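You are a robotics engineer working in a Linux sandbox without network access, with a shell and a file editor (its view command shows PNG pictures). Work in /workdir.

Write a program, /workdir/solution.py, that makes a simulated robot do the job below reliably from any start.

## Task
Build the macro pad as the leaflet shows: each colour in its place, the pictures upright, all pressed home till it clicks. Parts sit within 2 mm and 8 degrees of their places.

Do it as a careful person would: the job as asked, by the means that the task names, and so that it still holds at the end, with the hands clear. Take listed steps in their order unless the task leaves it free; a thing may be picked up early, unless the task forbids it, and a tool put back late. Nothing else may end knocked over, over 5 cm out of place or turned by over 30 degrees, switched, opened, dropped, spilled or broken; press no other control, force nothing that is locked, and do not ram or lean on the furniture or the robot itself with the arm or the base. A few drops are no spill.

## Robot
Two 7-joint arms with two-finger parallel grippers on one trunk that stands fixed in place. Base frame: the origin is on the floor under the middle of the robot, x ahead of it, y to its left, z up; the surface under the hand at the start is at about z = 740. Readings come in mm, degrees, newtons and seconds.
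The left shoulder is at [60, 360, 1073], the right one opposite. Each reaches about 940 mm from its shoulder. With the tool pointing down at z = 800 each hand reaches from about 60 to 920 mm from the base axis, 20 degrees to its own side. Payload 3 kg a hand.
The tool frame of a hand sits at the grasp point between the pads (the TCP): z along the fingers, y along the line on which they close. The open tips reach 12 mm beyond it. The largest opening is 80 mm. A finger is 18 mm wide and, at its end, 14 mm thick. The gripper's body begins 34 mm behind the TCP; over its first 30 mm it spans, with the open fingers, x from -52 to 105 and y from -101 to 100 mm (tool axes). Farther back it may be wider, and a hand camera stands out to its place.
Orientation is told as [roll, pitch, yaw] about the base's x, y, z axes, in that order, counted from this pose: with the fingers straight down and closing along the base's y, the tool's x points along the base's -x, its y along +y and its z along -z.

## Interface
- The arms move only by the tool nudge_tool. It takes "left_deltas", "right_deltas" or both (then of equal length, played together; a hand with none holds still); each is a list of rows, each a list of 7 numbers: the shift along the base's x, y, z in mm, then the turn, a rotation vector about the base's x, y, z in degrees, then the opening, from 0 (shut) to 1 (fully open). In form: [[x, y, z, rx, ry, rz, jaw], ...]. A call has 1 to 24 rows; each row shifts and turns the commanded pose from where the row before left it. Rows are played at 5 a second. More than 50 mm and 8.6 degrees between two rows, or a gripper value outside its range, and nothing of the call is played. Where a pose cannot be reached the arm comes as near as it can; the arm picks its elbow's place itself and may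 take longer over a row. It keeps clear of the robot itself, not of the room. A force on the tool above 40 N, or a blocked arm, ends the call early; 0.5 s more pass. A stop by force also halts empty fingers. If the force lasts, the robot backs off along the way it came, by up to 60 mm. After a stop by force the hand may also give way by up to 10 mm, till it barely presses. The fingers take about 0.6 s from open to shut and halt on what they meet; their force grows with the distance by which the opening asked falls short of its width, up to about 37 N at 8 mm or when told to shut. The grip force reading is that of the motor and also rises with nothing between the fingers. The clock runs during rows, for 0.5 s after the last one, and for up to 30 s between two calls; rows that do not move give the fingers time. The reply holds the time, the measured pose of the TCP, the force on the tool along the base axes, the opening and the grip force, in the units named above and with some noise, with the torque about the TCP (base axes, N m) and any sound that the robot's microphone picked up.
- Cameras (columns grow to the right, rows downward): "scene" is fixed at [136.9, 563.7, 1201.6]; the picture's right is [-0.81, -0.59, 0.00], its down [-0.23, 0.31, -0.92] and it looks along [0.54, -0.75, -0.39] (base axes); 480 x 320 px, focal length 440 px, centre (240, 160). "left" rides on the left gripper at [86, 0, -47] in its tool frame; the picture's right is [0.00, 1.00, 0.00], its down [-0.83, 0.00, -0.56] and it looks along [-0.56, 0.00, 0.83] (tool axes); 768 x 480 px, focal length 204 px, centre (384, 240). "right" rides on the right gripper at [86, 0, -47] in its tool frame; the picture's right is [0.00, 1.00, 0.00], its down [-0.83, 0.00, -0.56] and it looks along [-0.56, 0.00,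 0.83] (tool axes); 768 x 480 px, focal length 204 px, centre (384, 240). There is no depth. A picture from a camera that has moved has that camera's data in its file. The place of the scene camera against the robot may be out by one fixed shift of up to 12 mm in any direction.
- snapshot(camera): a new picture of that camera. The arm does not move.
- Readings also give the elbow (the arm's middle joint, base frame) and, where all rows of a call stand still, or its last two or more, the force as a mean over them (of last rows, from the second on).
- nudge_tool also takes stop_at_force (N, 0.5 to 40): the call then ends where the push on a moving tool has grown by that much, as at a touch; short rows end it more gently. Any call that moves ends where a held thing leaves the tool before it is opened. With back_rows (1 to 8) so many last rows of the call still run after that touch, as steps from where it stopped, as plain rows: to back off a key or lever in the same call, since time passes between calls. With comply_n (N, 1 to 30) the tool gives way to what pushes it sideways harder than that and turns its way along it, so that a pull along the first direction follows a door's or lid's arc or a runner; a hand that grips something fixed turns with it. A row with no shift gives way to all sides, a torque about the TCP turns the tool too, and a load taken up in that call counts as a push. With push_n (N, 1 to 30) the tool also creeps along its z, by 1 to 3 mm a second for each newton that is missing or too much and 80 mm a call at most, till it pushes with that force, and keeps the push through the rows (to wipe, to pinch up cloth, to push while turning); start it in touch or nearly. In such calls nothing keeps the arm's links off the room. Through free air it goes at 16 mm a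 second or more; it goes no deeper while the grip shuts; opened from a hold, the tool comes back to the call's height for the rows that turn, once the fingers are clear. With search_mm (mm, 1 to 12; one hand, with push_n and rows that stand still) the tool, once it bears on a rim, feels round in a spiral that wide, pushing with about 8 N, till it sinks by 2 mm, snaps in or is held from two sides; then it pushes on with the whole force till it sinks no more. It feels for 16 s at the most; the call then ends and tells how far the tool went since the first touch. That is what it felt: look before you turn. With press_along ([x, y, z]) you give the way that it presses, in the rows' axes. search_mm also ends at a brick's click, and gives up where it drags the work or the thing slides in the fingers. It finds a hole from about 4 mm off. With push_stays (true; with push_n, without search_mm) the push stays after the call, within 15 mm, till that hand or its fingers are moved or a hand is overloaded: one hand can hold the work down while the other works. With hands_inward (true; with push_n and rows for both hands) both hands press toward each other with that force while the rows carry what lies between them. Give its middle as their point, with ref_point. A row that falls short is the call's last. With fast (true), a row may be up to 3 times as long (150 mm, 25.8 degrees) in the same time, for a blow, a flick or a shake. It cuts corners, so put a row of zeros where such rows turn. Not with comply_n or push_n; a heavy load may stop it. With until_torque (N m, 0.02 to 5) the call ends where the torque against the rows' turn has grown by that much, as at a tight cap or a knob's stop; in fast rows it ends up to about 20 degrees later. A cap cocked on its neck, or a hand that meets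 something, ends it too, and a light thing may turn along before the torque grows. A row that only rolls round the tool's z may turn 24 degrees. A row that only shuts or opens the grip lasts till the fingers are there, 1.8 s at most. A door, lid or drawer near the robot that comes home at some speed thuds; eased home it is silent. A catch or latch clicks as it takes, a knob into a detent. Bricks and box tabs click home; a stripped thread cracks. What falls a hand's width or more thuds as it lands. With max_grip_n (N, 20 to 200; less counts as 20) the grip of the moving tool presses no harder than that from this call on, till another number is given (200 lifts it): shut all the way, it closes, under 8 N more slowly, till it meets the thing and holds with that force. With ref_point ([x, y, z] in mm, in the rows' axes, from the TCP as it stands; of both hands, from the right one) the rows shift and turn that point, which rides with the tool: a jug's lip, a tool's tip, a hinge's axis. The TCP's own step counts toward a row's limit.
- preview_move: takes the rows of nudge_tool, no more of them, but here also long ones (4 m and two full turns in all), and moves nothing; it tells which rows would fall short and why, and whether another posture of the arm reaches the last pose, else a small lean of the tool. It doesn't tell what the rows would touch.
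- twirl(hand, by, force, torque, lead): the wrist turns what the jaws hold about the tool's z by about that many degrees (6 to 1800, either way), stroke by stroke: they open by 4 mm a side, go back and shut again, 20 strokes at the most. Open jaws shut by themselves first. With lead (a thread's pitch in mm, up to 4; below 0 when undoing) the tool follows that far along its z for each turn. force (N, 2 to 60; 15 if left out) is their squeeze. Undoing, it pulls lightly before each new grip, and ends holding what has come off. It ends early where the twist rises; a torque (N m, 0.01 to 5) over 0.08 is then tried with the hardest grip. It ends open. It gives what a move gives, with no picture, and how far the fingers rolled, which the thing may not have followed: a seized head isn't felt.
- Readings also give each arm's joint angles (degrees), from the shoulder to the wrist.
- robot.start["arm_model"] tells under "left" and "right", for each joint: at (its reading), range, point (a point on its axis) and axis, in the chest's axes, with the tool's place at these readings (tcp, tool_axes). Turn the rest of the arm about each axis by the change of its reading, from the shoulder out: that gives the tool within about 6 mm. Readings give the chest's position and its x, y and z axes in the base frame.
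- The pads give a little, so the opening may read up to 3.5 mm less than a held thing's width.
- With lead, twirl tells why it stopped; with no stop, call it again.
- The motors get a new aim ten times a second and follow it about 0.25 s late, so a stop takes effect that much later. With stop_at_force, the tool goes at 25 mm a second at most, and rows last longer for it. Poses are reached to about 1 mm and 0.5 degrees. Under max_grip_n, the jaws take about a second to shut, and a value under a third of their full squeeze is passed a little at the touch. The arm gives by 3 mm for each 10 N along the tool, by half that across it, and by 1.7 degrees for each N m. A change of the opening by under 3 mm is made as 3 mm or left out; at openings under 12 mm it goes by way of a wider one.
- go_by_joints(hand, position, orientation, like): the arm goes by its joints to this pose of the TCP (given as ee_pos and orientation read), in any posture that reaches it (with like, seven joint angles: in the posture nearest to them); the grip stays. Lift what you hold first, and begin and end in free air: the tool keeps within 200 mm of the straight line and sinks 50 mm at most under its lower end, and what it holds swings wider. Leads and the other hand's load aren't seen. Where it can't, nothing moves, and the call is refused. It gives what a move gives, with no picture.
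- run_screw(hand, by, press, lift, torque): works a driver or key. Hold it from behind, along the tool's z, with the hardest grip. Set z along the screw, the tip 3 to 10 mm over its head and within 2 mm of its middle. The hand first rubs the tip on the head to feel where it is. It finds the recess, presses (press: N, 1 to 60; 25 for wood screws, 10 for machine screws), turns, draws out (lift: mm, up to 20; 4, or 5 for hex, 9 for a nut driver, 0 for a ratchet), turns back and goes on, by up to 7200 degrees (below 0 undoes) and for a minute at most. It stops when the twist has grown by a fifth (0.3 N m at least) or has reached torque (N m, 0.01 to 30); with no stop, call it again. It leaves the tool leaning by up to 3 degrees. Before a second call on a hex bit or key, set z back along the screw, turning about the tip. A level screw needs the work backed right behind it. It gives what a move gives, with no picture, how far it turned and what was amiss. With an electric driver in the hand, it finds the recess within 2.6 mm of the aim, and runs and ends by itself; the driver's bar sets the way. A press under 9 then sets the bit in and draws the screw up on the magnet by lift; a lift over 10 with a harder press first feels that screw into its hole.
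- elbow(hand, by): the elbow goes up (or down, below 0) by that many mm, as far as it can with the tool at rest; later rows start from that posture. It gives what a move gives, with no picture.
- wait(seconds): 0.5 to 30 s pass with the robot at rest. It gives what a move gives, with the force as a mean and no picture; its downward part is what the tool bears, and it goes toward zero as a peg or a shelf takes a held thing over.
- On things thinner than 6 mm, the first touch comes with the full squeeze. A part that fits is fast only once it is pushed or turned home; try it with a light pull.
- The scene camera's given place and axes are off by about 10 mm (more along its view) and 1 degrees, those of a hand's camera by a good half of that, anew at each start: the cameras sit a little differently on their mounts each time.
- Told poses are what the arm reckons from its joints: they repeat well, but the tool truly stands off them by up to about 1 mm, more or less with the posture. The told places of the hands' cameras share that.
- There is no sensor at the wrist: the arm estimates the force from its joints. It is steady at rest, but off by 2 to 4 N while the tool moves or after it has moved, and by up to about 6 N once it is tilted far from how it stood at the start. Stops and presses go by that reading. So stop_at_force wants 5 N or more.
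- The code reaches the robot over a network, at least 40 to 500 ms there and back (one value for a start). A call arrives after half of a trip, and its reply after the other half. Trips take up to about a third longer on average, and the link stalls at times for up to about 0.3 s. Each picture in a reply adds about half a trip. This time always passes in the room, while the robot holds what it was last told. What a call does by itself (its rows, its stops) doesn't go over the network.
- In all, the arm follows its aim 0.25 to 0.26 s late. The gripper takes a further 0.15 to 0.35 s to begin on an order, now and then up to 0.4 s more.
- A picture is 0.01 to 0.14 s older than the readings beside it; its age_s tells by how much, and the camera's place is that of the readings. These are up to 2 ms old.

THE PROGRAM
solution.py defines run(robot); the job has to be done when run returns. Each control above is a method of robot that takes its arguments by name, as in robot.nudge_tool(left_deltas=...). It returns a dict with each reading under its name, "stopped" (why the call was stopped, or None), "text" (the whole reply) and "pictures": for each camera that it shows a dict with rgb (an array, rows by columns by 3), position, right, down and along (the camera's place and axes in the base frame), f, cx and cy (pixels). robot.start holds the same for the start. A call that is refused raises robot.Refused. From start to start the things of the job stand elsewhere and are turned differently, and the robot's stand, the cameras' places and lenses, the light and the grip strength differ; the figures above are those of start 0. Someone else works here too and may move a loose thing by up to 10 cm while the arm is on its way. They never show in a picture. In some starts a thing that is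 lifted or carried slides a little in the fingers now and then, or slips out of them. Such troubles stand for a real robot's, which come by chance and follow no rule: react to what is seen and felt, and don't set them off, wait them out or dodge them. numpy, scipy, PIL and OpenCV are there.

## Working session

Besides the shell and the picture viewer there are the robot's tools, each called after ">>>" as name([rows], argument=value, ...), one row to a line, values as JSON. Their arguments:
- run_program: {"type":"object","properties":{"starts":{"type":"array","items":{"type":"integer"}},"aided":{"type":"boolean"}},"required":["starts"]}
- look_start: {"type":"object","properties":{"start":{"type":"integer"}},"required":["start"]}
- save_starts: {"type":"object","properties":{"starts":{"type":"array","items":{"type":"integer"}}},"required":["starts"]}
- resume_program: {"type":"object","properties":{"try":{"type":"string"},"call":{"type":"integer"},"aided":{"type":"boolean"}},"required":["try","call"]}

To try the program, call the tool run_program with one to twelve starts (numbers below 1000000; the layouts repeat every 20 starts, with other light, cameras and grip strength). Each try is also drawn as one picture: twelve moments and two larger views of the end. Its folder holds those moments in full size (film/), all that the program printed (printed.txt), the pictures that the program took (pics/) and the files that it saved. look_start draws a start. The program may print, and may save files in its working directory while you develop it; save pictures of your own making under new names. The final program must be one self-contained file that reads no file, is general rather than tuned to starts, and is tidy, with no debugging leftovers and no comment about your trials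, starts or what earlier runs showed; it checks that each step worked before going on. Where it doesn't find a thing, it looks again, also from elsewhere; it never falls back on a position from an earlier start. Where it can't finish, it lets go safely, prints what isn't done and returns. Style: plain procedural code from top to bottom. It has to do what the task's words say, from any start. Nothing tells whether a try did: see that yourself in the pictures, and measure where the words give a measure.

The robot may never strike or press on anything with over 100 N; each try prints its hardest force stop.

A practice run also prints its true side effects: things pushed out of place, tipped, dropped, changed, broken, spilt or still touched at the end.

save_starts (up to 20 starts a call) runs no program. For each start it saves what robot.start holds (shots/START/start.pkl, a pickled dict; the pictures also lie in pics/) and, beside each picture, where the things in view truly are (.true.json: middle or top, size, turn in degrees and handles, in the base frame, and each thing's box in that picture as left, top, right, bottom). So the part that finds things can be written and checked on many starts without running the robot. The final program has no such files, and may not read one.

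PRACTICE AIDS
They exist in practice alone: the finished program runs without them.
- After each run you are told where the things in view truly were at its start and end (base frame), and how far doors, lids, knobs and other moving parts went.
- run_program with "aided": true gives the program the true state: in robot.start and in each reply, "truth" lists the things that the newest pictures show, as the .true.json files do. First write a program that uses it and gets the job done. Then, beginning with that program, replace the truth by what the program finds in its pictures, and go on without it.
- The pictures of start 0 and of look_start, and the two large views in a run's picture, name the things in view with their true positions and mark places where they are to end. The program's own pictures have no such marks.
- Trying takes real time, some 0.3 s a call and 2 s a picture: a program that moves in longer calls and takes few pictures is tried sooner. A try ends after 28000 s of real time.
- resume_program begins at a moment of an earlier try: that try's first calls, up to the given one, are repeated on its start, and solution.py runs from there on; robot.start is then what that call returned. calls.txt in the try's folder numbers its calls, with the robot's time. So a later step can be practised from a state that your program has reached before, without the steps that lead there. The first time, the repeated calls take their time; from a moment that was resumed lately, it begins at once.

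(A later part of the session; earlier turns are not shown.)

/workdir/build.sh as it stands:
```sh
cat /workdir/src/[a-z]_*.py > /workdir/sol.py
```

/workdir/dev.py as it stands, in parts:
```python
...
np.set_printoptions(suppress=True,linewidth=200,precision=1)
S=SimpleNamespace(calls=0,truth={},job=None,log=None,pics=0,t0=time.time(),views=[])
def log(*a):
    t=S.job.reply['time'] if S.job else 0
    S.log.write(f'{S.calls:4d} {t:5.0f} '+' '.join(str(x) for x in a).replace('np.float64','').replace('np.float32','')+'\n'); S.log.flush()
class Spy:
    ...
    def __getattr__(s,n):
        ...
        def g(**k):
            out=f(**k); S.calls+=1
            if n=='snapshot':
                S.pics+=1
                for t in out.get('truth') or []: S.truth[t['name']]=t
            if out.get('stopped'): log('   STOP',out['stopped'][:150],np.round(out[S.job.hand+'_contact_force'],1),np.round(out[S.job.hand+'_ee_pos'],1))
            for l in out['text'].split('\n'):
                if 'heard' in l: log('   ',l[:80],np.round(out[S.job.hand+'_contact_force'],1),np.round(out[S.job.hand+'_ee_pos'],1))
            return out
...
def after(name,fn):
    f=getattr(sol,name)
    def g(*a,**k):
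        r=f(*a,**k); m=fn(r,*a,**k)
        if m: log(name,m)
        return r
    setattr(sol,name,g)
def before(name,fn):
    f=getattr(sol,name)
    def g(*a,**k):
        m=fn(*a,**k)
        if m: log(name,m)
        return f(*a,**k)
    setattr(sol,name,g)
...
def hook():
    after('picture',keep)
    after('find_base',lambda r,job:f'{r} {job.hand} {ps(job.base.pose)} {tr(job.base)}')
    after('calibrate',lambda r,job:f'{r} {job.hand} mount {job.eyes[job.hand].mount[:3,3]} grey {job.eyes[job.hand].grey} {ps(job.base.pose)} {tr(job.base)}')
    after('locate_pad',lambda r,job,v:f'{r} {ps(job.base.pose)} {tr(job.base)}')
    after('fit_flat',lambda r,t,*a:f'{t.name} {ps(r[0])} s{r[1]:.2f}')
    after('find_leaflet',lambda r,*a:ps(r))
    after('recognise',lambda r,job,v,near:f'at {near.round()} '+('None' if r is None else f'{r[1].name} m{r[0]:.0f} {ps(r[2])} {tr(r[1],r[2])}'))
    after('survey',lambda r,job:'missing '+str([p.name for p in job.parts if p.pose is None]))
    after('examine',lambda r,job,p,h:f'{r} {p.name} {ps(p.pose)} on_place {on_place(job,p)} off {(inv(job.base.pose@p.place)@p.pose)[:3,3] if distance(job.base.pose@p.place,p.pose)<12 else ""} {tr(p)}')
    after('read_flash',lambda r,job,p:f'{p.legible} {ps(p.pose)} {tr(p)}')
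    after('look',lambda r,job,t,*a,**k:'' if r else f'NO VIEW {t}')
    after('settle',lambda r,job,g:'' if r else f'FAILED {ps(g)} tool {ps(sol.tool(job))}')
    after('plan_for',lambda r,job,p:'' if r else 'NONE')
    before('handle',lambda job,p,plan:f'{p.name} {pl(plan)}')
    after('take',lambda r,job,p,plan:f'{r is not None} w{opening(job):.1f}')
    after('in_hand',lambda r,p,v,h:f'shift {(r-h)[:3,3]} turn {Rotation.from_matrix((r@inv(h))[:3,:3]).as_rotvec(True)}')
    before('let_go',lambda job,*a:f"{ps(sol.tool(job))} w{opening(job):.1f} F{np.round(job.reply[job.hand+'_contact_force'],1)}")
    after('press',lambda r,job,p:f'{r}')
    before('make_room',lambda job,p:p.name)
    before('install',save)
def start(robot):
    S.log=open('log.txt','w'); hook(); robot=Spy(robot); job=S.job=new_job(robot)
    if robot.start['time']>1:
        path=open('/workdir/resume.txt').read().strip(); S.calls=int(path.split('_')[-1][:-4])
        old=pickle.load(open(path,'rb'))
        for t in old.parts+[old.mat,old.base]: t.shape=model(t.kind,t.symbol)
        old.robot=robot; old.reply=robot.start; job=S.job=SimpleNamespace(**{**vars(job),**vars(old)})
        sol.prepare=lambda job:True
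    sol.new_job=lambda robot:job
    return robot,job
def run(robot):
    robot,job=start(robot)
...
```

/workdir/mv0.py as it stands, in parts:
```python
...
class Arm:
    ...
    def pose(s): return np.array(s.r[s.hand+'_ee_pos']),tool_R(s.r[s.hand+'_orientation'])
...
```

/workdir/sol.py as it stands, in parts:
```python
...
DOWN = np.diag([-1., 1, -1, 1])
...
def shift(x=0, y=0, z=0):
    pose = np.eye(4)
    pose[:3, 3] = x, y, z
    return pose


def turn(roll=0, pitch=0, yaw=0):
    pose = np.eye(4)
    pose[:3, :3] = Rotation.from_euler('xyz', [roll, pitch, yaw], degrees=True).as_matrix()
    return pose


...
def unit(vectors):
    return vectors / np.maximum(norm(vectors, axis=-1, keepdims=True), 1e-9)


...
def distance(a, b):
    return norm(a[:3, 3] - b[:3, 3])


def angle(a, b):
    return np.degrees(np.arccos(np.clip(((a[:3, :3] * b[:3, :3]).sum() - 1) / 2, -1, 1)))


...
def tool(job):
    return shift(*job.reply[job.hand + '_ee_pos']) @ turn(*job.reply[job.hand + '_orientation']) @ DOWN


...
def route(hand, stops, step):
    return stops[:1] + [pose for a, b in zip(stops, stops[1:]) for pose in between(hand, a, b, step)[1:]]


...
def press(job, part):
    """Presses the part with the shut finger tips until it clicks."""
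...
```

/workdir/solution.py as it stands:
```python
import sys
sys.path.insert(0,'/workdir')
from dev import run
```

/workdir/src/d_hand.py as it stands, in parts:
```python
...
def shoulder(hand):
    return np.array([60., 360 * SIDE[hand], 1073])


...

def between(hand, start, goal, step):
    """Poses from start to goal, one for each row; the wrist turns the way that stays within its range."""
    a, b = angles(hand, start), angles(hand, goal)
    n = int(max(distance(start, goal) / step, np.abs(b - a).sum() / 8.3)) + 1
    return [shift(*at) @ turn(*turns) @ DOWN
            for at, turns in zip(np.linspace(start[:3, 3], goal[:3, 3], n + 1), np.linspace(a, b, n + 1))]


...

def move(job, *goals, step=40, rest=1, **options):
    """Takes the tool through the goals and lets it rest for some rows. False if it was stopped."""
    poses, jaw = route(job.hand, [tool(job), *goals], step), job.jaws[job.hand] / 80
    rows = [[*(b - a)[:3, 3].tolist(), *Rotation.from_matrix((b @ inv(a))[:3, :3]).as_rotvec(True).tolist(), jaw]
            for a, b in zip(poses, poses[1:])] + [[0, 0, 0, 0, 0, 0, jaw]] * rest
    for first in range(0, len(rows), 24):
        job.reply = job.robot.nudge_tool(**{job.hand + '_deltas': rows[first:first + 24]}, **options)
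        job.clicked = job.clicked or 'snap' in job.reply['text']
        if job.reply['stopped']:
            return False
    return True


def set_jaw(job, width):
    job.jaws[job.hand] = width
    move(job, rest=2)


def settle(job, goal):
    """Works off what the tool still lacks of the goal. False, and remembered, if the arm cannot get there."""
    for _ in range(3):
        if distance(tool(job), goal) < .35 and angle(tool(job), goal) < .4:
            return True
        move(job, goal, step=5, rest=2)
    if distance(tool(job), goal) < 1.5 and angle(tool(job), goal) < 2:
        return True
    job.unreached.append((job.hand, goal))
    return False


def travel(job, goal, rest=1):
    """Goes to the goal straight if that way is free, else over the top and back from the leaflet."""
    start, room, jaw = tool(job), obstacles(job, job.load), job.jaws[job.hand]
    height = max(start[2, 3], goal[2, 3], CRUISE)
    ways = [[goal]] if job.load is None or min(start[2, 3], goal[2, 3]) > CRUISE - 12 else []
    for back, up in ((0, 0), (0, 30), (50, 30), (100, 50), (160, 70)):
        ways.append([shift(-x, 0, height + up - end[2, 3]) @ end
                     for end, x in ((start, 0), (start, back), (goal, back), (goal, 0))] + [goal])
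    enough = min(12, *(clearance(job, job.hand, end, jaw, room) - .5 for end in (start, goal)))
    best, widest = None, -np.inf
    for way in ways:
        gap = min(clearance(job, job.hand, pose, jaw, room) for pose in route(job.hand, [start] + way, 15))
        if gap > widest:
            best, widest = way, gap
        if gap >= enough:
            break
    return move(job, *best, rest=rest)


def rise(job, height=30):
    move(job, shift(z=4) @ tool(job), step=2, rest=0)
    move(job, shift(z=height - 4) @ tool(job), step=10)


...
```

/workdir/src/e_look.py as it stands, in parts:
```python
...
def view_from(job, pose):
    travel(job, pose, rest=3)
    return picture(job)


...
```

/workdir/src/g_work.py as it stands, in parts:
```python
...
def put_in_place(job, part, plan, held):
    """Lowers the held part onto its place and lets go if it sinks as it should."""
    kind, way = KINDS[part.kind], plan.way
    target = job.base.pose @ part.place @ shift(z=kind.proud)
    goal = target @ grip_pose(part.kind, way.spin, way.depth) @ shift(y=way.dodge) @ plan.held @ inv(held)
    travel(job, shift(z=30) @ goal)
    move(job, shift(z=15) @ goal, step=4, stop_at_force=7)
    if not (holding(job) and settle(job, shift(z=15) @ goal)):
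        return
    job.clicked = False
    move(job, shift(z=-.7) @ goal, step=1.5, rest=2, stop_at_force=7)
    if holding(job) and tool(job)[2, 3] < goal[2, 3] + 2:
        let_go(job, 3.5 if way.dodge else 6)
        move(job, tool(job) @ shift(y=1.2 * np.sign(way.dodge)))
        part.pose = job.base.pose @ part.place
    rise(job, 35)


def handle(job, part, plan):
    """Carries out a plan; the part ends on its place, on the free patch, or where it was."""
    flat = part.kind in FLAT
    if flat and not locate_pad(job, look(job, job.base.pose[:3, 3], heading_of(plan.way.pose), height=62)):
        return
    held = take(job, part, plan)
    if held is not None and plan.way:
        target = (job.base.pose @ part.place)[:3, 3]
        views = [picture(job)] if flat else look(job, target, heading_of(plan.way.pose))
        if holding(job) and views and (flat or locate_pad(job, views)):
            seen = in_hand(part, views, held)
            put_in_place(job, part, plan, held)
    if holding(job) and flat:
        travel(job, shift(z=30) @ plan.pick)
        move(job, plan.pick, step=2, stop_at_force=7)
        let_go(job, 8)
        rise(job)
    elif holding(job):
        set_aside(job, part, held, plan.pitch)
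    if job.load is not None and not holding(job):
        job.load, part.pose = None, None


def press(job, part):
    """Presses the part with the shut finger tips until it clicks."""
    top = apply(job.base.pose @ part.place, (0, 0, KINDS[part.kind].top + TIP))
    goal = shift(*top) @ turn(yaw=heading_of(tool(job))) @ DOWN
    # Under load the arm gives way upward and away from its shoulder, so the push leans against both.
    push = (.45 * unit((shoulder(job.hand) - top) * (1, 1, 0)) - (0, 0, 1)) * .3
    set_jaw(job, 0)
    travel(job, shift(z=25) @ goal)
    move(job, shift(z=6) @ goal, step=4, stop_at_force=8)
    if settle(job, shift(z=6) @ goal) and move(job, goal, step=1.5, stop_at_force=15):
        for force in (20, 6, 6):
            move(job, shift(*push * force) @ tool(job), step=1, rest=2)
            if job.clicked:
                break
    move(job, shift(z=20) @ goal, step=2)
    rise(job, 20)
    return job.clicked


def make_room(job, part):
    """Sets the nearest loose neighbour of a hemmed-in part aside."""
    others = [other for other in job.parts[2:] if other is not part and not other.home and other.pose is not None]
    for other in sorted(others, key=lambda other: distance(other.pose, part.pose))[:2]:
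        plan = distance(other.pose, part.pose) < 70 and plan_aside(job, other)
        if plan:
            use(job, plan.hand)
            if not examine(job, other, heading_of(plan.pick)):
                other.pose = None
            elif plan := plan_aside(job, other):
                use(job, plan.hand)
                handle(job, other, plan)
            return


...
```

```bash
cd /workdir && cut -c1-220 runs/014_start14/log.txt | head -70; head -c 1500 runs/014_start14/calls.txt
```

```text
   5    14 find_base True right [588.  23. 760.] h-90.0 t0 | err [8. 3. 0.] yaw -90.0 tilt 0
  25    42 calibrate True right mount [-1.3 -5.2 -1.3] grey [116.2 115.4 107.4] [580.3  19.7 760. ] h-90.0 t0 | err [ 0.3 -0.3  0. ] yaw -90.0 tilt 0
  47    77 calibrate True left mount [-5.   2.5  6.7] grey [95.4 96.1 91.9] [579.7  19.5 760. ] h-90.0 t0 | err [-0.3 -0.5  0. ] yaw -90.0 tilt 0
  75   118 fit_flat mat [605.   19.8 746.5] h-89.9 t0 s0.59
  75   118 find_leaflet [804.1  98.8 740. ] h-93.0 t0
  75   118 fit_flat circuit board [553.3 214.9 763.1] h-90.1 t0 s0.69
  75   118 fit_flat switch plate [651.  214.6 763.1] h-90.1 t0 s1.24
  79   143 recognise at [ 699. -242.  753.] blue switch m530 [ 697.2 -241.6  755.8] h42.0 t0 | err [ 0.2 -0.6 -1.2] yaw -48.0 tilt 0
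  83   151 recognise at [ 527. -228.  753.] white switch m542 [ 519.3 -232.3  756.3] h31.3 t0 | err [ 0.3 -0.3 -0.7] yaw 121.0 tilt 0
  87   161 recognise at [ 677. -206.  753.] green switch m562 [ 673.1 -206.7  759.2] h89.4 t0 | err [ 0.1 -0.7 -0.8] yaw -90.0 tilt 0
  91   169 recognise at [ 479. -200.  753.] red microphone keycap m553 [ 477.2 -193.4  744.9] h83.0 t0 | err [ 0.2 -0.4 -0.1] yaw 84.0 tilt 0
  95   178 recognise at [ 727. -186.  753.] purple switch m537 [ 728.7 -184.5  748.4] h85.3 t0 | err [-0.3 -0.5 -0.6] yaw -95.0 tilt 0
  99   186 recognise at [ 547. -146.  753.] orange play keycap m485 [ 544.  -147.4  752.4] h-0.3 t0 | err [-0.  -0.4 -0.6] yaw 0.0 tilt 0
 103   196 recognise at [ 503. -144.  753.] pink heart keycap m622 [ 499.2 -148.2  752.9] h82.4 t0 | err [ 0.2 -0.2 -0.1] yaw 83.0 tilt 0
 107   203 recognise at [ 535. -106.  753.] red switch m525 [ 534.3 -107.4  756.2] h102.9 t0 | err [ 0.3 -0.4 -0.8] yaw 13.0 tilt 0
 111   213 recognise at [503. -48. 753.] white bell keycap m674 [504.2 -49.5 753. ] h155.9 t0 | err [ 0.2 -0.5 -0. ] yaw 156.0 tilt 0
 115   221 recognise at [509. -16. 753.] teal camera keycap m550 [506.3 -12.4 752.8] h-130.4 t0 | err [ 0.3 -0.4 -0.2] yaw -131.0 tilt 0
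 121   238 recognise at [487.  52. 753.] black flash keycap m708 [480.8  47.5 744.7] h123.9 t0 | err [-0.2 -0.5 -0.3] yaw -56.0 tilt 0
 125   246 recognise at [649.  54. 753.] yellow switch m547 [648.8  54.4 756.3] h97.0 t0 | err [-0.2 -0.6 -0.7] yaw 98.0 tilt 0
 129   252 recognise at [715. 154. 753.] volume knob m550 [712.9 152.4 756.3] h-26.1 t0 | err [-0.1 -0.6  0.3] yaw 122.0 tilt 0
 133   260 recognise at [805. 296. 753.] None
 137   266 recognise at [782. 398. 753.] None
 137   266 survey missing []
 137   266 install ==== circuit board (cpu 88, pics 63)
 141   272 fit_flat circuit board [552.8 214.6 763.2] h-90.1 t0 s1.26
 141   272 examine True circuit board [552.8 214.6 763.2] h-90.1 t0 on_place False off  | err [-0.2 -0.4 -0.4] yaw -90.0 tilt 0
 141   272 handle circuit board left rpy[ -0.  -0. -90.] at[552.8 214.6 770.8] jaw68 cost-3.6 DIRECT spin0 d3.6 dodge0
 145   277 fit_flat base [579.7  19.3 759.4] h-90.0 t0 s0.95
 145   277 locate_pad True [579.7  19.3 760. ] h-90.0 t0 | err [-0.3 -0.7  0. ] yaw -90.0 tilt 0
 157   297 take True w57.0
 158   297 in_hand shift [ 0.  -0.  -0.6] turn [ 0.  -0.2 -0. ]
 164   309 let_go [579.9  19.6 773.1] h-90.0 t180 w57.0 F[-0.3 -0.7 -0.9]
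 172   318 fit_flat circuit board [580.1  19.9 766.2] h-90.0 t0 s1.21
 172   318 examine True circuit board [580.1  19.9 766.2] h-90.0 t0 on_place True off [-0.6  0.4  0.6] | err [ 0.1 -0.1  0.6] yaw -90.0 tilt 0
 185   341 press False
 189   345 fit_flat circuit board [579.2  19.9 765.4] h-90.2 t0 s1.24
 189   345 examine True circuit board [579.2  19.9 765.4] h-90.2 t0 on_place True off [-0.6 -0.4 -0.2] | err [ 0.2 -1.1 -0.2] yaw -90.0 tilt 0
 202   366 press False
 206   370 fit_flat circuit board [579.2  20.1 765.4] h-90.1 t0 s1.21
 206   370 examine True circuit board [579.2  20.1 765.4] h-90.1 t0 on_place True off [-0.8 -0.5 -0.2] | err [ 0.2 -0.9 -0.2] yaw -90.0 tilt 0
 217   390 press False
 221   393 fit_flat circuit board [579.1  20.  765.6] h-90.1 t0 s1.25
 221   393 examine True circuit board [579.1  20.  765.6] h-90.1 t0 on_place True off [-0.7 -0.5 -0. ] | err [ 0.1 -1.  -0. ] yaw -90.0 tilt 0
 234   415 press False
 238   419 fit_flat circuit board [579.1  20.1 765.3] h-90.1 t0 s1.22
 238   419 examine True circuit board [579.1  20.1 765.3] h-90.1 t0 on_place True off [-0.7 -0.6 -0.3] | err [ 0.1 -0.9 -0.3] yaw -90.0 tilt 0
 251   440 press False
 255   444 fit_flat circuit board [579.   20.1 765.3] h-90.1 t0 s1.22
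 255   444 examine True circuit board [579.   20.1 765.3] h-90.1 t0 on_place True off [-0.7 -0.6 -0.3] | err [ 0.  -0.9 -0.3] yaw -90.0 tilt 0
 265   462 press False
 269   466 fit_flat circuit board [579.   20.2 765.5] h-90.1 t0 s1.24
 269   466 examine True circuit board [579.   20.2 765.5] h-90.1 t0 on_place True off [-0.9 -0.6 -0.1] | err [ 0.  -0.8 -0.1] yaw -90.0 tilt 0
 279   484 press False
 283   488 fit_flat circuit board [579.   20.2 765.6] h-90.0 t0 s1.22
 283   488 examine True circuit board [579.   20.2 765.6] h-90.0 t0 on_place True off [-0.9 -0.6 -0. ] | err [ 0.  -0.8 -0. ] yaw -90.0 tilt 0
 296   510 press False
 300   514 fit_flat circuit board [578.9  20.4 765.5] h-90.1 t0 s1.23
 300   514 examine True circuit board [578.9  20.4 765.5] h-90.1 t0 on_place True off [-1.1 -0.8 -0.1] | err [-0.1 -0.6 -0.1] yaw -90.0 tilt 0
 310   532 press False
 314   535 fit_flat circuit board [578.8  20.3 765.3] h-90.2 t0 s1.25
 314   535 examine True circuit board [578.8  20.3 765.3] h-90.2 t0 on_place True off [-1.  -0.9 -0.3] | err [-0.2 -0.7 -0.3] yaw -90.0 tilt 0
 327   557 press False
 331   561 fit_flat circuit board [578.7  20.4 765.4] h-90.1 t0 s1.22
 331   561 examine True circuit board [578.7  20.4 765.4] h-90.1 t0 on_place True off [-1.1 -0.9 -0.2] | err [-0.3 -0.6 -0.2] yaw -90.0 tilt 0
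 344   582 press False
 348   586 fit_flat circuit board [578.7  20.2 765.5] h-90.1 t0 s1.24
 348   586 examine True circuit board [578.7  20.2 765.5] h-90.1 t0 on_place True off [-0.8 -0.9 -0.1] | err [-0.3 -0.8 -0.1] yaw -90.0 tilt 0
 360   607 press False
 364   610 fit_flat circuit board [578.5  20.3 765.4] h-90.1 t0 s1.22
 364   610 examine True circuit board [578.5  20.3 765.4] h-90.1 t0 on_place True off [-1.  -1.1 -0.2] | err [-0.5 -0.7 -0.2] yaw -90.0 tilt 0
1 7.7 s nudge_tool
2 8.8 s nudge_tool
3 10.6 s nudge_tool
4 13.5 s nudge_tool
5 13.7 s snapshot
6 18.4 s nudge_tool
7 18.6 s snapshot
8 20.5 s nudge_tool
9 20.7 s snapshot
10 22.6 s nudge_tool
11 22.8 s snapshot
12 26.9 s nudge_tool
13 27.1 s snapshot
14 29.0 s nudge_tool
15 29.2 s snapshot
16 31.4 s nudge_tool
17 31.5 s snapshot
18 33.6 s nudge_tool
19 33.8 s snapshot
20 37.4 s nudge_tool
21 37.5 s snapshot
22 39.7 s nudge_tool
23 39.8 s snapshot
24 42.0 s nudge_tool
25 42.2 s snapshot
26 48.2 s nudge_tool
27 49.2 s nudge_tool
28 53.1 s nudge_tool
29 53.3 s snapshot
30 55.2 s nudge_tool
31 55.4 s snapshot
32 57.3 s nudge_tool
33 57.5 s snapshot
34 61.6 s nudge_tool
35 61.8 s snapshot
36 63.8 s nudge_tool
37 63.9 s snapshot
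38 66.1 s nudge_tool
39 66.2 s snapshot
40 68.4 s nudge_tool
41 68.5 s snapshot
42 72.1 s nudge_tool
43 72.2 s snapshot
44 74.4 s nudge_tool
45 74.5 s snapshot
46 76.7 s nudge_tool
47 76.9 s snapshot
48 78.5 s nudge_tool
49 81.2 s nudge_tool
50 81.3 s snapshot
51 83.5 s nudge_tool
52 83.7 s snapshot
53 85.8 s nudge_tool
54 86.0 s snapshot
55 88.3 s nudge_tool
56 88.5 s snapshot
57 90.7 s nudge_tool
58 90.8 s snapshot
59 93.1 s nudge_tool
60 93.2 s snapshot
61 98.6 s nudge_tool
62 99.8 s nudge_tool
63 105.3 s nudge_tool
64 106.8 s nudge_tool
65 106.9 s snapshot
66 109.1 s nudge_tool
67 109.3 s snapshot
68 111.4 s nudge_tool
69 111.6 s snapshot
70 113.9 s nudge_tool
71 114.1 s snapshot
72 116.2 s nudge_tool
73 116.4 s snapshot
74 118.5 s nudge_tool
75 118.7 
```

```bash
cd /workdir && grep -l -i snap runs/0*/printed.txt; for f in $(grep -l -i snap runs/0*/printed.txt); do echo == $f; grep -i -B3 snap $f | cut -c1-260 | head -24; done; grep -n -i -A22 "def press" runs/007_start0/solution.py runs/008_start0/solution.py base0.py 2>/dev/null | head -60
```

```text
runs/003_start0/printed.txt
runs/007_start0/printed.txt
runs/008_start0/printed.txt
runs/009_start0/printed.txt
== runs/003_start0/printed.txt
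  File "solution.py", line 14, in run
    A.go([850,y,900],tool_R([0,-25,0])); snap()
                                         ~~~~^^
  File "solution.py", line 12, in snap
    r=robot.snapshot(camera='right'); pics.append(r['pictures']['right']); print(len(pics),r['time'],A.r['right_ee_pos'],A.r['right_orientation'])
== runs/007_start0/printed.txt
open t=67.5 p=[630.5, -29.8, 778.1] o=[-0.2, 0.0, -89.8] F=[-0.3, 0.0, 0.0] w=69.7 g=0.1 stop=None 
short t=68.8 p=[630.0, -29.5, 811.8] o=[-0.2, 0.0, -89.9] F=[0.1, 0.2, 0.1] w=69.7 g=0.1 stop=None 
{'centre': [630.0, -30.0, 769.0], 'yaw': -90.0, 'tilt': 0, 'foot_top_z': [767.0, 772.0]} {'centre': [630.0, -30.0, 760.0], 'yaw': -90.0, 'tilt': 0, 'foot_top_z': [748.0, 773.0]}
stopped t=75.4 p=[630.4, -10.1, 782.9] o=[0.0, 0.0, -89.8] F=[-1.2, 0.9, 1.5] w=0.0 g=28.5 stop=stopped in row 8 (left hand): the force on the tool changed by as much as was asked; the commanded pose now lies on the row's line, as far along as the tool got ['h
press t=75.4 p=[630.4, -10.1, 782.9] o=[0.0, 0.0, -89.8] F=[-1.2, 0.9, 1.5] w=0.0 g=28.5 stop=stopped in row 8 (left hand): the force on the tool changed by as much as was asked; the commanded pose now lies on the row's line, as far along as the tool got ['hea
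== runs/008_start0/printed.txt
{'centre': [645.0, 16.0, 776.0], 'yaw': -180.0, 'tilt': 24, 'foot_top_z': [764.0, 787.0]}
short t=115.2 p=[643.5, 16.1, 805.5] o=[-0.3, -0.1, 0.1] F=[-1.0, 0.5, -0.4] w=28.6 g=0.1 ['stops so far: 1, the hardest at 40 N']
{'centre': [645.0, 16.0, 773.0], 'yaw': 180.0, 'tilt': 0, 'foot_top_z': [764.0, 782.0]}
short t=119.1 p=[645.6, 16.3, 793.4] o=[-0.1, -0.3, 0.1] F=[-4.5, -2.4, 13.5] w=0.0 g=24.8 ['heard: snap', 'stops so far: 1, the hardest at 40 N']
press t=119.1 p=[645.6, 16.3, 793.4] o=[-0.1, -0.3, 0.1] F=[-4.5, -2.4, 13.5] w=0.0 g=24.8 ['heard: snap', 'stops so far: 1, the hardest at 40 N']
--
3 1.3 t=146.5 p=[646.0, -43.9, 783.9] o=[0.1, 0.1, -0.3] F=[0.2, -0.4, 2.2] w=14.3 g=36.6 ['stops so far: 1, the hardest at 40 N']
4 1.1 t=147.7 p=[646.3, -43.8, 783.7] o=[0.2, 0.0, -0.3] F=[0.0, -0.8, 4.8] w=14.3 g=37.0 ['stops so far: 1, the hardest at 40 N']
5 0.9 t=149.0 p=[646.5, -43.7, 783.5] o=[0.2, -0.1, -0.2] F=[-0.8, -1.1, 7.9] w=14.3 g=37.1 ['stops so far: 1, the hardest at 40 N']
6 0.6 t=150.2 p=[646.4, -43.7, 783.2] o=[0.1, -0.1, -0.2] F=[-2.1, -2.5, 11.3] w=14.3 g=36.8 ['heard: snap', 'stops so far: 1, the hardest at 40 N']
--
5 1.2 t=227.3 p=[631.0, -75.6, 797.2] o=[-0.3, -0.1, -89.9] F=[-2.3, -1.6, 9.0] w=21.3 g=37.3 ['stops so far: 1, the hardest at 40 N']
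6 1.2 t=228.5 p=[630.9, -75.6, 797.2] o=[-0.1, -0.1, -89.9] F=[-0.7, -2.0, 10.4] w=21.3 g=36.9 ['stops so far: 1, the hardest at 40 N']
7 1.1 t=229.7 p=[631.1, -75.5, 797.1] o=[-0.2, -0.1, -89.9] F=[-3.1, -1.8, 14.7] w=21.3 g=37.0 ['stops so far: 1, the hardest at 40 N']
8 -0.2 t=231.0 p=[630.9, -75.7, 795.8] o=[-0.2, 0.0, -89.9] F=[-4.7, -4.1, 16.2] w=21.3 g=37.2 ['heard: snap', 'stops so far: 1, the hardest at 40 N']
== runs/009_start0/printed.txt
10 t=249.8 p=[646.7, 17.2, 800.9] o=[0.0, 0.1, -89.9] F=[-0.9, -2.1, 10.3] w=0.0 g=25.7 
20 t=252.0 p=[647.1, 16.9, 799.8] o=[0.0, 0.1, -89.8] F=[-4.3, -3.5, 18.7] w=0.0 g=25.6 ['heard: snap']
```

```bash
cd /workdir && cut -c1-330 runs/006_start0/printed.txt | tail -22; cut -c1-400 runs/007_start0/printed.txt | head -12; python3 - <<'E'
p='/workdir/dev.py'; s=open(p).read()
s=s.replace("            if out.get('stopped')","            if S.verbose and n!='snapshot': log('      .',np.round(out[S.job.hand+'_ee_pos'],1),np.round(out[S.job.hand+'_orientation'],1),'F',np.round(out[S.job.hand+'_contact_force'],1),'w',out[S.job.hand+'_gripper_width'],out['text'].split('\\n')[-1][:100] if S.verbose>1 else '')\n            if out.get('stopped')")
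s=s.replace("S=SimpleNamespace(","S=SimpleNamespace(verbose=0,")
open(p,'w').write(s)
E
ls runs/014_start14/state*; echo /workdir/runs/014_start14/state_137.pkl > resume.txt
cat > solution.py <<'E'
import sys
sys.path.insert(0,'/workdir')
from dev import *
def run(robot):
    robot,job=start(robot); S.verbose=2
    p=job.parts[0]; p.pose=job.base.pose@p.place; job.jaws['left']=63; job.hand='left'
    sol.press(job,p); log(job.reply['text']); log(list(job.reply))
E
```

```text
t=12.1 p=[549.9, 45.2, 979.4] o=[90.0, -45.1, 0.1] F=[2.5, 1.0, 0.5] w=20.0 g=0.1 stop=None 
t=14.8 p=[550.1, 44.9, 979.5] o=[-158.0, -90.0, -111.8] F=[1.0, 1.9, 0.4] w=20.0 g=0.0 stop=None 
t=17.4 p=[550.1, 44.9, 979.5] o=[-165.4, -90.0, -104.3] F=[1.1, 1.7, 0.2] w=0.0 g=27.9 stop=None 
short t=26.1 p=[551.2, -46.2, 855.5] o=[89.4, -0.8, 0.6] F=[4.7, 6.2, 13.4] w=40.0 g=0.0 stop=None 
short t=29.9 p=[548.6, -154.0, 894.4] o=[0.9, -0.7, -0.8] F=[0.4, 0.7, -0.5] w=40.0 g=0.1 stop=None 
[0, 0, 0] [ 0.4  0.1 -0.1] [-0.1, 0.0, -0.2] [-0.3, -0.4, 0.5]
[0, 0, 0] [ 0.4  0.  -0.2] [-0.1, 0.0, -0.2] [-0.1, -0.4, 0.5]
[0.5, 0, 0] [-0.1  0.1 -0.2] [-0.1, 0.0, -0.2] [-0.4, -0.5, 0.6]
[0.5, 0, 0] [ 0.1 -0.1  0.1] [-0.1, 0.0, -0.2] [-1.0, -0.6, 1.3]
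[-0.5, 0, 0] [ 0.6 -0.2  0.1] [-0.1, 0.0, -0.2] [-0.8, -0.6, 1.0]
[-0.5, 0, 0] [ 0.1 -0.5 -0. ] [-0.1, 0.0, -0.2] [-0.2, -0.6, 0.7]
[0, 0.5, 0] [-0.3 -0.3 -0. ] [-0.1, 0.0, -0.2] [0.2, -1.2, 0.6]
[0, 0.5, 0] [ 0.4 -0.4 -0.1] [-0.1, 0.0, -0.2] [-0.1, -0.8, -0.3]
[0, -0.5, 0] [ 0.4  0.1 -0.1] [-0.1, 0.0, -0.2] [0.0, -1.0, -0.4]
[0, -0.5, 0] [-0.3  0.1  0.1] [-0.1, 0.0, -0.2] [-0.2, -0.6, 0.4]
[0, 0, -10] [ 0.   0.1 -0.2] [-0.1, 0.0, -0.2] [0.1, -0.3, 0.5]
[0, 0, -10] [ 0.  0. -0.] [-0.1, 0.0, -0.2] [-0.9, -0.4, -0.2]
[0, 0, 10] [-0.2  0.   0.1] [-0.1, 0.0, -0.2] [-0.8, 0.1, -0.9]
[20, 0, 0] [-0.3 -0.6  0.1] [-0.2, 0.2, 0.2] [0.2, -0.9, 0.2]
[0, 0, 0] [-0.4 -0.4  0.2] [-0.2, 0.1, 0.2] [0.2, -0.7, 0.6]
[0, 20, 0] [-0.1  0.2  0.4] [-0.2, 0.1, 0.2] [0.0, -0.3, -0.7]
[0, 0, 0] [ 0.  -0.1  0.4] [-0.2, 0.1, 0.2] [-0.2, -0.2, -0.2]
grip t=10.0 p=[603.3, 164.9, 770.4] o=[-0.1, -0.1, -90.2] F=[-0.6, 1.2, -0.7] w=57.0 g=29.5 stop=None 
{'centre': [603.0, 165.0, 819.0], 'yaw': -90.0, 'tilt': 1, 'foot_top_z': [806.0, 832.0]}
{'centre': [630.0, -30.0, 791.0], 'yaw': -90.0, 'tilt': 1, 'foot_top_z': [778.0, 804.0]}
0 t=20.1 p=[629.9, -30.5, 783.6] o=[-0.1, -0.1, -90.2] F=[-0.5, 0.6, 0.0] w=57.0 g=28.8 stop=None 
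1 t=21.3 p=[629.7, -30.4, 780.5] o=[-0.1, -0.1, -90.2] F=[-0.4, 1.6, 0.2] w=57.0 g=29.4 stop=None 
2 t=22.6 p=[629.8, -30.5, 777.6] o=[-0.1, -0.1, -90.2] F=[-0.2, 1.2, 0.4] w=57.0 g=29.2 stop=None 
3 t=23.8 p=[629.7, -30.6, 774.8] o=[-0.1, -0.1, -90.2] F=[-0.4, 1.1, 0.2] w=57.0 g=29.5 stop=None 
4 t=25.0 p=[629.8, -30.6, 772.5] o=[0.0, -0.1, -90.2] F=[-0.4, 0.6, 1.6] w=57.0 g=29.6 stop=None 
short t=26.3 p=[629.8, -30.6, 772.5] o=[0.0, -0.1, -90.2] F=[-2.6, 2.3, 6.5] w=57.0 g=29.5 stop=None 
5 t=26.3 p=[629.8, -30.6, 772.5] o=[0.0, -0.1, -90.2] F=[-2.6, 2.3, 6.5] w=57.0 g=29.5 stop=None 
{'centre': [630.0, -30.0, 777.0], 'yaw': -90.0, 'tilt': 1, 'foot_top_z': [764.0, 790.0]}
short t=29.1 p=[629.8, -30.6, 772.7] o=[-0.1, -0.1, -90.1] F=[-0.1, 1.1, 0.6] w=69.9 g=0.1 stop=None 
runs/014_start14/state_137.pkl
```

>>> resume_program(try="014_start14", call=172)

```text
start 14: the program ran to its end; ended at 344 s after 13 calls; force stops 0; side effects: none; picture: runs/015_start14/film.png
truly, at the start (base frame, mm): circuit board middle [553.0, 215.0, 775.0], turned -90.0 degrees; switch plate middle [651.0, 215.0, 761.0], turned -90.0 degrees; volume knob middle [713.0, 153.0, 756.0], turned 122.0 degrees; red switch middle [534.0, -107.0, 757.0], turned 13.0 degrees; orange play keycap middle [544.0, -147.0, 753.0], turned 0.0 degrees; yellow switch middle [649.0, 55.0, 757.0], turned 98.0 degrees; teal camera keycap middle [506.0, -12.0, 753.0], turned -131.0 degrees; blue switch middle [697.0, -241.0, 757.0], turned -48.0 degrees; white bell keycap middle [504.0, -49.0, 753.0], turned 156.0 degrees; green switch middle [673.0, -206.0, 760.0], turned -90.0 degrees; red microphone keycap middle [477.0, -193.0, 745.0], turned 84.0 degrees; white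 switch middle [519.0, -232.0, 757.0], turned 121.0 degrees; pink heart keycap middle [499.0, -148.0, 753.0], turned 83.0 degrees; purple switch middle [729.0, -184.0, 749.0], turned -95.0 degrees; black flash keycap middle [481.0, 48.0, 745.0], turned -56.0 degrees; macro pad base middle [580.0, 20.0, 760.0], turned -90.0 degrees
truly, at the end (base frame, mm): circuit board middle [579.0, 20.0, 777.0], turned -90.0 degrees; switch plate middle [651.0, 215.0, 761.0], turned -90.0 degrees; volume knob middle [713.0, 153.0, 756.0], turned 122.0 degrees; red switch middle [534.0, -107.0, 757.0], turned 13.0 degrees; orange play keycap middle [544.0, -147.0, 753.0], turned 0.0 degrees; yellow switch middle [649.0, 55.0, 757.0], turned 98.0 degrees; teal camera keycap middle [506.0, -12.0, 753.0], turned -131.0 degrees; blue switch middle [697.0, -241.0, 757.0], turned -48.0 degrees; white bell keycap middle [504.0, -49.0, 753.0], turned 156.0 degrees; green switch middle [673.0, -206.0, 760.0], turned -90.0 degrees; red microphone keycap middle [477.0, -193.0, 745.0], turned 84.0 degrees; white switch middle [519.0, -232.0, 757.0], turned 121.0 degrees; pink heart keycap middle [499.0, -148.0, 753.0], turned 83.0 degrees; purple switch middle [729.0, -184.0, 749.0], turned -95.0 degrees; black flash keycap middle [481.0, 48.0, 745.0], turned -56.0 degrees; macro pad base middle [580.0, 20.0, 760.0], turned -90.0 degrees
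```

```bash
cd /workdir && cat $(ls -d runs/* | tail -1)/log.txt | cut -c1-200
```

```text
 138   318       . [539.7 -36.  827. ] [ -0.1  -0.1 -89.9] F [-0.3 -0.6 -1.9] w 0.0 chest axes: [[1.0, 0.0, 0.0], [0.0, 1.0, 0.0], [0.0, 0.0, 1.0]]
 139   323       . [579.5  20.  802.5] [ -0.1  -0.1 -89.9] F [-1.1 -0.8 -1.3] w 0.0 chest axes: [[1.0, 0.0, 0.0], [0.0, 1.0, 0.0], [0.0, 0.0, 1.0]]
 140   325       . [579.7  19.  784.2] [ -0.1  -0.1 -89.9] F [-0.1 -0.6 -1.2] w 0.0 chest axes: [[1.0, 0.0, 0.0], [0.0, 1.0, 0.0], [0.0, 0.0, 1.0]]
 141   327       . [579.2  19.9 783.3] [  0.4   0.  -89.9] F [ 0.2 -1.2 -0.6] w 0.0 chest axes: [[1.0, 0.0, 0.0], [0.0, 1.0, 0.0], [0.0, 0.0, 1.0]]
 142   329       . [579.8  18.8 783.3] [ -0.2   0.4 -89.9] F [ 0.3 -1.7 -2.3] w 0.0 chest axes: [[1.0, 0.0, 0.0], [0.0, 1.0, 0.0], [0.0, 0.0, 1.0]]
 143   330       . [579.4  20.  784.4] [ -0.1  -0.1 -89.9] F [-0.1 -1.5 -1.1] w 0.0 chest axes: [[1.0, 0.0, 0.0], [0.0, 1.0, 0.0], [0.0, 0.0, 1.0]]
 144   331       . [580.4  19.2 778.3] [ -0.1  -0.1 -89.9] F [-0.1  1.6  3.3] w 0.0 chest axes: [[1.0, 0.0, 0.0], [0.0, 1.0, 0.0], [0.0, 0.0, 1.0]]
 145   333       . [580.4  19.2 778.2] [  0.3  -0.3 -89.9] F [ 1.9  0.8 13.8] w 0.0 chest axes: [[1.0, 0.0, 0.0002], [0.0, 1.0, 0.0], [-0.0002, 0.0, 1.0]]
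 146   335       . [580.4  19.2 778.1] [  0.4  -0.3 -89.9] F [ 0.3  2.  18.2] w 0.0 chest axes: [[1.0, 0.0, 0.0003], [0.0, 1.0, 0.0], [-0.0003, 0.0, 1.0]]
 147   337       . [580.3  19.2 778.1] [  0.4  -0.4 -89.9] F [ 0.2  0.8 21.8] w 0.0 chest axes: [[1.0, 0.0, 0.0004], [0.0, 1.0, 0.0], [-0.0004, 0.0, 1.0]]
 148   338       . [576.   21.8 786.2] [ -0.2   0.4 -90. ] F [ 0.5 -2.  -1.6] w 0.0 chest axes: [[1.0, 0.0, 0.0], [0.0, 1.0, 0.0], [0.0, 0.0, 1.0]]
 149   341       . [575.8  21.7 790.3] [ -0.2   0.4 -90. ] F [-0.1 -1.2 -1.7] w 0.0 chest axes: [[1.0, 0.0, 0.0], [0.0, 1.0, 0.0], [0.0, 0.0, 1.0]]
 150   342       . [575.5  21.4 806.7] [ -0.2   0.4 -90. ] F [ 0.  -0.8 -0.8] w 0.0 chest axes: [[1.0, 0.0, 0.0], [0.0, 1.0, 0.0], [0.0, 0.0, 1.0]]
 150   344 press False
 150   344 time: 343.7
left_ee_pos: [575.5, 21.4, 806.7]
left_orientation: [-0.2, 0.4, -90.0]
left_contact_force: [0.0, -0.8, -0.8]
left_ft_torque: [0.18, -0.14, -0.15]
left_gripper_width: 0.0
left_finger_force: 22.0
left_joint angles: [10.3, 37.6, 23.4, 110.6, -24.0, 37.1, -41.0]
left_elbow: [302.9, 283.1, 1277.0]
right_ee_pos: [399.7, -450.0, 999.2]
right_orientation: [0.2, 0.2, 0.2]
right_contact_force: [0.1, -1.4, -1.2]
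right_ft_torque: [0.19, -0.16, -0.06]
right_gripper_width: 0.0
right_finger_force: 21.0
right_joint angles: [-2.8, -30.1, -12.7, 159.1, -8.0, 50.9, -8.9]
right_elbow: [-30.1, -373.9, 1387.0]
left joints allow a turn about the tool's z of: [190.0, -210.0]
chest position: [0.1, -0.1, 1072.9]
chest axes: [[1.0, 0.0, 0.0], [0.0, 1.0, 0.0], [0.0, 0.0, 1.0]]
 150   344 ['stopped', 'text', 'time', 'left_ee_pos', 'left_orientation', 'left_contact_force', 'left_ft_torque', 'left_gripper_width', 'left_finger_force', 'left_joint angles', 'left_elbow', 'right_e
```

```bash
cd /workdir && cat > solution.py <<'E'
import sys
sys.path.insert(0,'/workdir')
from dev import *
def run(robot):
    robot,job=start(robot); job.hand='left'; C=[sol.tool(job)]
    def go(goal,step=40,rest=1,tag='',**o):
        poses=route('left',[C[0],goal],step)
        rows=[[*(b-a)[:3,3].tolist(),*Rotation.from_matrix((b@inv(a))[:3,:3]).as_rotvec(True).tolist(),.3] for a,b in zip(poses,poses[1:])]+[[0,0,0,0,0,0,.3]]*rest
        for i in range(0,len(rows),24): job.reply=robot.nudge_tool(left_deltas=rows[i:i+24],**o)
        C[0]=goal; show(tag)
    def show(tag):
        T=sol.tool(job); log(tag.ljust(8),(T-C[0])[:3,3],Rotation.from_matrix((T@inv(C[0]))[:3,:3]).as_rotvec(True))
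    def wait(n=2):
        for i in range(n): job.reply=robot.wait(seconds=1); show(' wait')
    for x,y,h in ((580,20,-90),(700,150,0),(480,-50,-170),(600,20,-90),(640,0,0)):
        P=shift(x,y,860)@turn(yaw=h)@DOWN
        go(P,tag='travel'); wait()
        go(shift(z=-15)@P,4,tag='down15'); wait(1)
        go(shift(z=-22)@P,1.5,tag='down7'); wait(1)
        go(shift(z=-25)@P,1,tag='down3 s',stop_at_force=8); wait(1)
        for d in ((.5,0,0),(1,0,0),(1,.5,0),(1,1,0)): go(shift(*d)@shift(z=-25)@P,1,tag='small')
        go(P,10,tag='up')
E
```

```text
(no output)
```

>>> run_program(starts=[14], aided=true)

```text
start 14: the program ran to its end; ended at 117 s after 70 calls; force stops 0; side effects: none; picture: runs/016_start14/film.png
truly, at the start (base frame, mm): circuit board middle [553.0, 215.0, 775.0], turned -90.0 degrees; switch plate middle [651.0, 215.0, 761.0], turned -90.0 degrees; volume knob middle [713.0, 153.0, 756.0], turned 122.0 degrees; red switch middle [534.0, -107.0, 757.0], turned 13.0 degrees; orange play keycap middle [544.0, -147.0, 753.0], turned 0.0 degrees; yellow switch middle [649.0, 55.0, 757.0], turned 98.0 degrees; teal camera keycap middle [506.0, -12.0, 753.0], turned -131.0 degrees; blue switch middle [697.0, -241.0, 757.0], turned -48.0 degrees; white bell keycap middle [504.0, -49.0, 753.0], turned 156.0 degrees; green switch middle [673.0, -206.0, 760.0], turned -90.0 degrees; red microphone keycap middle [477.0, -193.0, 745.0], turned 84.0 degrees; white switch middle [519.0, -232.0, 757.0], turned 121.0 degrees; pink heart keycap middle [499.0, -148.0, 753.0], turned 83.0 degrees; purple switch middle [729.0, -184.0, 749.0], turned -95.0 degrees; black flash keycap middle [481.0, 48.0, 745.0], turned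 -56.0 degrees; macro pad base middle [580.0, 20.0, 760.0], turned -90.0 degrees
truly, at the end (base frame, mm): circuit board middle [553.0, 215.0, 775.0], turned -90.0 degrees; switch plate middle [651.0, 215.0, 761.0], turned -90.0 degrees; volume knob middle [713.0, 153.0, 756.0], turned 122.0 degrees; red switch middle [534.0, -107.0, 757.0], turned 13.0 degrees; orange play keycap middle [544.0, -147.0, 753.0], turned 0.0 degrees; yellow switch middle [649.0, 55.0, 757.0], turned 98.0 degrees; teal camera keycap middle [506.0, -12.0, 753.0], turned -131.0 degrees; blue switch middle [697.0, -241.0, 757.0], turned -48.0 degrees; white bell keycap middle [504.0, -49.0, 753.0], turned 156.0 degrees; green switch middle [673.0, -206.0, 760.0], turned -90.0 degrees; red microphone keycap middle [477.0, -193.0, 745.0], turned 84.0 degrees; white switch middle [519.0, -232.0, 757.0], turned 121.0 degrees; pink heart keycap middle [499.0, -148.0, 753.0], turned 83.0 degrees; purple switch middle [729.0, -184.0, 749.0], turned -95.0 degrees; black flash keycap middle [481.0, 48.0, 745.0], turned -56.0 degrees; grey project board middle [605.0, 20.0, 751.0], turned -90.0 degrees
```

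```bash
cd /workdir && cat $(ls -d runs/* | tail -1)/log.txt | cut -c11-200
```

```text
 travel   [ 0.2  0.4 -0.3] [ 0.1 -0.  -0.2]
  wait    [ 0.1  0.4 -0.1] [ 0.1 -0.1 -0. ]
  wait    [ 0.1  0.4 -0.1] [ 0.1 -0.1 -0. ]
 down15   [0.1 0.4 0.3] [ 0.1 -0.1 -0. ]
  wait    [0.1 0.4 0.3] [ 0.1 -0.1 -0. ]
 down7    [0.7 0.5 0.1] [ 0.1 -0.1 -0. ]
  wait    [0.7 0.5 0.3] [ 0.1 -0.1 -0. ]
 down3 s  [0.5 0.2 0.3] [ 0.1 -0.1 -0. ]
  wait    [0.5 0.3 0.4] [ 0.1 -0.1 -0. ]
 small    [0.  0.2 0.4] [ 0.1 -0.1 -0. ]
 small    [0.7 0.7 0.2] [ 0.1  0.  -0. ]
 small    [0.6 0.1 0.3] [ 0.1 -0.1 -0. ]
 small    [ 0.6 -0.4  0.3] [ 0.1 -0.1 -0. ]
 up       [ 0.7  0.7 -0.2] [ 0.1  0.  -0. ]
 travel   [ 0.   0.6 -0.1] [0.  0.  0.1]
  wait    [ 0.   0.4 -0.1] [0. 0. 0.]
  wait    [ 0.   0.4 -0.1] [0. 0. 0.]
 down15   [ 0.1  0.6 -0.3] [0. 0. 0.]
  wait    [ 0.1  0.6 -0.3] [0. 0. 0.]
 down7    [0.6 0.2 0. ] [0. 0. 0.]
  wait    [ 0.5  0.2 -0.1] [0. 0. 0.]
 down3 s  [ 0.4  0.3 -0.8] [0. 0. 0.]
  wait    [ 0.5  0.3 -0.6] [0. 0. 0.]
 small    [-0.1  0.3 -0.6] [0. 0. 0.]
 small    [ 0.4  0.7 -0.6] [0. 0. 0.]
 small    [ 0.4  0.1 -0.5] [0. 0. 0.]
 small    [ 0.2  0.5 -0.6] [0. 0. 0.]
 up       [ 0.5  0.4 -0.6] [0. 0. 0.]
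 travel   [-0.6  0.6 -1.4] [ 0.  -0.1 -0.3]
  wait    [-0.1  1.1 -0.8] [ 0.  -0.1 -0.2]
  wait    [-0.1  1.1 -0.9] [ 0.  -0.1 -0.2]
 down15   [-0.1  0.8 -0.8] [ 0.  -0.1 -0.2]
  wait    [-0.1  0.8 -0.8] [ 0.  -0.1 -0.2]
 down7    [ 0.2  0.9 -0.9] [ 0.  -0.1 -0.2]
  wait    [ 0.2  0.9 -0.8] [ 0.  -0.1 -0.2]
 down3 s  [ 0.1  0.9 -1.4] [ 0.  -0.1 -0.2]
  wait    [ 0.2  0.9 -1.3] [ 0.  -0.1 -0.2]
 small    [-0.3  0.9 -1.3] [ 0.  -0.1 -0.2]
 small    [ 0.2  1.3 -1.3] [ 0.  -0.1 -0.2]
 small    [ 0.1  0.8 -1.3] [ 0.  -0.1 -0.2]
 small    [ 0.1  0.3 -1.3] [ 0.  -0.1 -0.2]
 up       [ 0.4  1.3 -0.8] [ 0.  -0.1 -0.2]
 travel   [ 0.   1.3 -1.5] [-0.2  0.  -0.1]
  wait    [-0.1  1.2 -1.4] [-0.2  0.  -0.2]
  wait    [-0.1  1.2 -1.4] [-0.2  0.  -0.2]
 down15   [-0.2  1.3 -0.8] [-0.2 -0.1 -0.2]
  wait    [-0.2  1.3 -0.9] [-0.2  0.  -0.2]
 down7    [-0.2  1.1 -1.1] [-0.2  0.  -0.2]
  wait    [-0.2  1.1 -1. ] [-0.2  0.  -0.2]
 down3 s  [-0.1  1.2 -1.5] [-0.2  0.  -0.2]
  wait    [-0.1  1.2 -1.4] [-0.2  0.  -0.2]
 small    [-0.6  1.2 -1.4] [-0.2  0.  -0.2]
 small    [ 0.   1.4 -1.3] [-0.2  0.  -0.2]
 small    [-0.1  1.  -1.3] [-0.2  0.  -0.2]
 small    [-0.1  0.5 -1.2] [-0.2  0.  -0.2]
 up       [ 0.4  1.1 -1.7] [-0.2 -0.1 -0.2]
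 travel   [ 0.1  1.4 -1.9] [-0.  -0.2 -0.1]
  wait    [-0.4  1.2 -1.8] [-0.1 -0.2 -0.1]
  wait    [-0.4  1.2 -1.8] [-0.1 -0.2 -0.1]
 down15   [-0.2  1.1 -1.9] [-0.1 -0.2 -0.1]
  wait    [-0.3  1.1 -1.7] [-0.1 -0.2 -0.1]
 down7    [-0.3  1.  -2.3] [-0.1 -0.2 -0.1]
  wait    [-0.3  1.  -2.3] [-0.1 -0.2 -0.1]
 down3 s  [-0.2  0.9 -2.1] [-0.1 -0.2 -0.1]
  wait    [-0.2  0.9 -2.1] [-0.1 -0.2 -0.1]
 small    [-0.7  0.9 -2.1] [-0.1 -0.2 -0.1]
 small    [-0.2  1.3 -1.6] [-0.1 -0.2 -0.1]
 small    [-0.2  0.8 -1.5] [-0.1 -0.2 -0.1]
 small    [-0.7  1.3 -1.5] [-0.1 -0.2 -0.1]
 up       [-0.5  1.8 -1.9] [-0.1 -0.2 -0.1]
```

```bash
cd /workdir && python3 - <<'E'
p='src/d_hand.py'; s=open(p).read()
a=s.index('def settle'); b=s.index('def travel')
s=s[:a]+'''def arrived(job, goal):
    """Whether the tool got to the goal; if not, later plans avoid that pose."""
    if distance(tool(job), goal) < 4 and angle(tool(job), goal) < 2.5:
        return True
    job.unreached.append((job.hand, goal))
    return False


'''+s[b:]
s=s.replace("def move(job, *goals, step=40, rest=1, **options):","def move(job, *goals, step=40, rest=2, **options):")
s=s.replace("    move(job, rest=2)\n","    move(job)\n").replace("def travel(job, goal, rest=1):","def travel(job, goal):").replace("move(job, *best, rest=rest)","move(job, *best, rest=3)")
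s=s.replace("step=2, rest=0)","step=2, rest=1)")
open(p,'w').write(s)
p='src/e_look.py'; s=open(p).read()
s=s.replace("travel(job, pose, rest=3)","travel(job, pose)")
open(p,'w').write(s)
p='src/g_work.py'; s=open(p).read()
s=s.replace("settle(","arrived(")
s=s.replace("""    if (move(job, near, step=4, stop_at_force=8) and arrived(job, near)
            and move(job, plan.pick, step=2, rest=2, stop_at_force=8)):""","""    if move(job, near, step=4, stop_at_force=8) and move(job, plan.pick, step=3, stop_at_force=8):""")
s=s.replace("step=1.5, rest=2, stop_at_force=7","step=2, stop_at_force=7")
a=s.index("    push = (.45"); b=s.index("def make_room")
s=s[:a]+'''    push = 1.7 * (.45 * unit((shoulder(job.hand) - top) * (1, 1, 0)) - (0, 0, 1))
    set_jaw(job, 0)
    travel(job, shift(z=25) @ goal)
    move(job, shift(z=7) @ goal, step=4, stop_at_force=8)
    idle, pushes = force(job), 0
    steady = move(job, goal, step=2, stop_at_force=15)
    while steady and not job.clicked and force(job) - idle < 31 and pushes < 12:
        more = 1 if pushes else 2
        steady, pushes = move(job, shift(*push * more) @ tool(job), step=1.5), pushes + more
    move(job, shift(*-push * pushes * steady) @ tool(job), step=2, rest=0)
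    rise(job, 25)
    return job.clicked


'''+s[b:]
open(p,'w').write(s)
p='src/d_hand.py'; s=open(p).read()
s=s.replace("def between(",'''def force(job):
    return job.reply[job.hand + '_contact_force'][2]


def between(''')
open(p,'w').write(s)
p='dev.py'; s=open(p).read()
s=s.replace("after('settle'","after('arrived'").replace("after('press',lambda r,job,p:f'{r}')","after('press',lambda r,job,p:f'{r} Fmax {S.fmax}'); before('press',lambda job,p:setattr(S,'fmax',0))")
s=s.replace("            if S.verbose and","            if n!='snapshot': S.fmax=max(S.fmax,out[S.job.hand+'_contact_force'][2])\n            if S.verbose and").replace("verbose=0,","verbose=0,fmax=0,")
s=s.replace("    sol.new_job=lambda robot:job\n","    sol.new_job=lambda robot:job\n    if os.path.exists('/workdir/patch.py'): exec(open('/workdir/patch.py').read(),globals())\n")
s=s.replace("    before('install',save)","    before('install',save)\n    def bail(r,job,p):\n        S.fails=0 if r else S.fails+1\n        if S.fails>=3: raise RuntimeError('press fails')\n    after('press',bail)").replace("fmax=0,","fmax=0,fails=0,")
open(p,'w').write(s)
E
sh build.sh
cat > solution.py <<'E'
import sys
sys.path.insert(0,'/workdir')
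from dev import run
E
cat > L <<'E'
#!/bin/sh
# L [run-glob] : compact log
f=$(ls -d /workdir/runs/${1:-}* | tail -1)
grep -v -E "fit_flat|recognise at" $f/log.txt | cut -c1-${2:-190}
E
chmod +x L; python3 -c "import solution"
```

```text
(no output)
```

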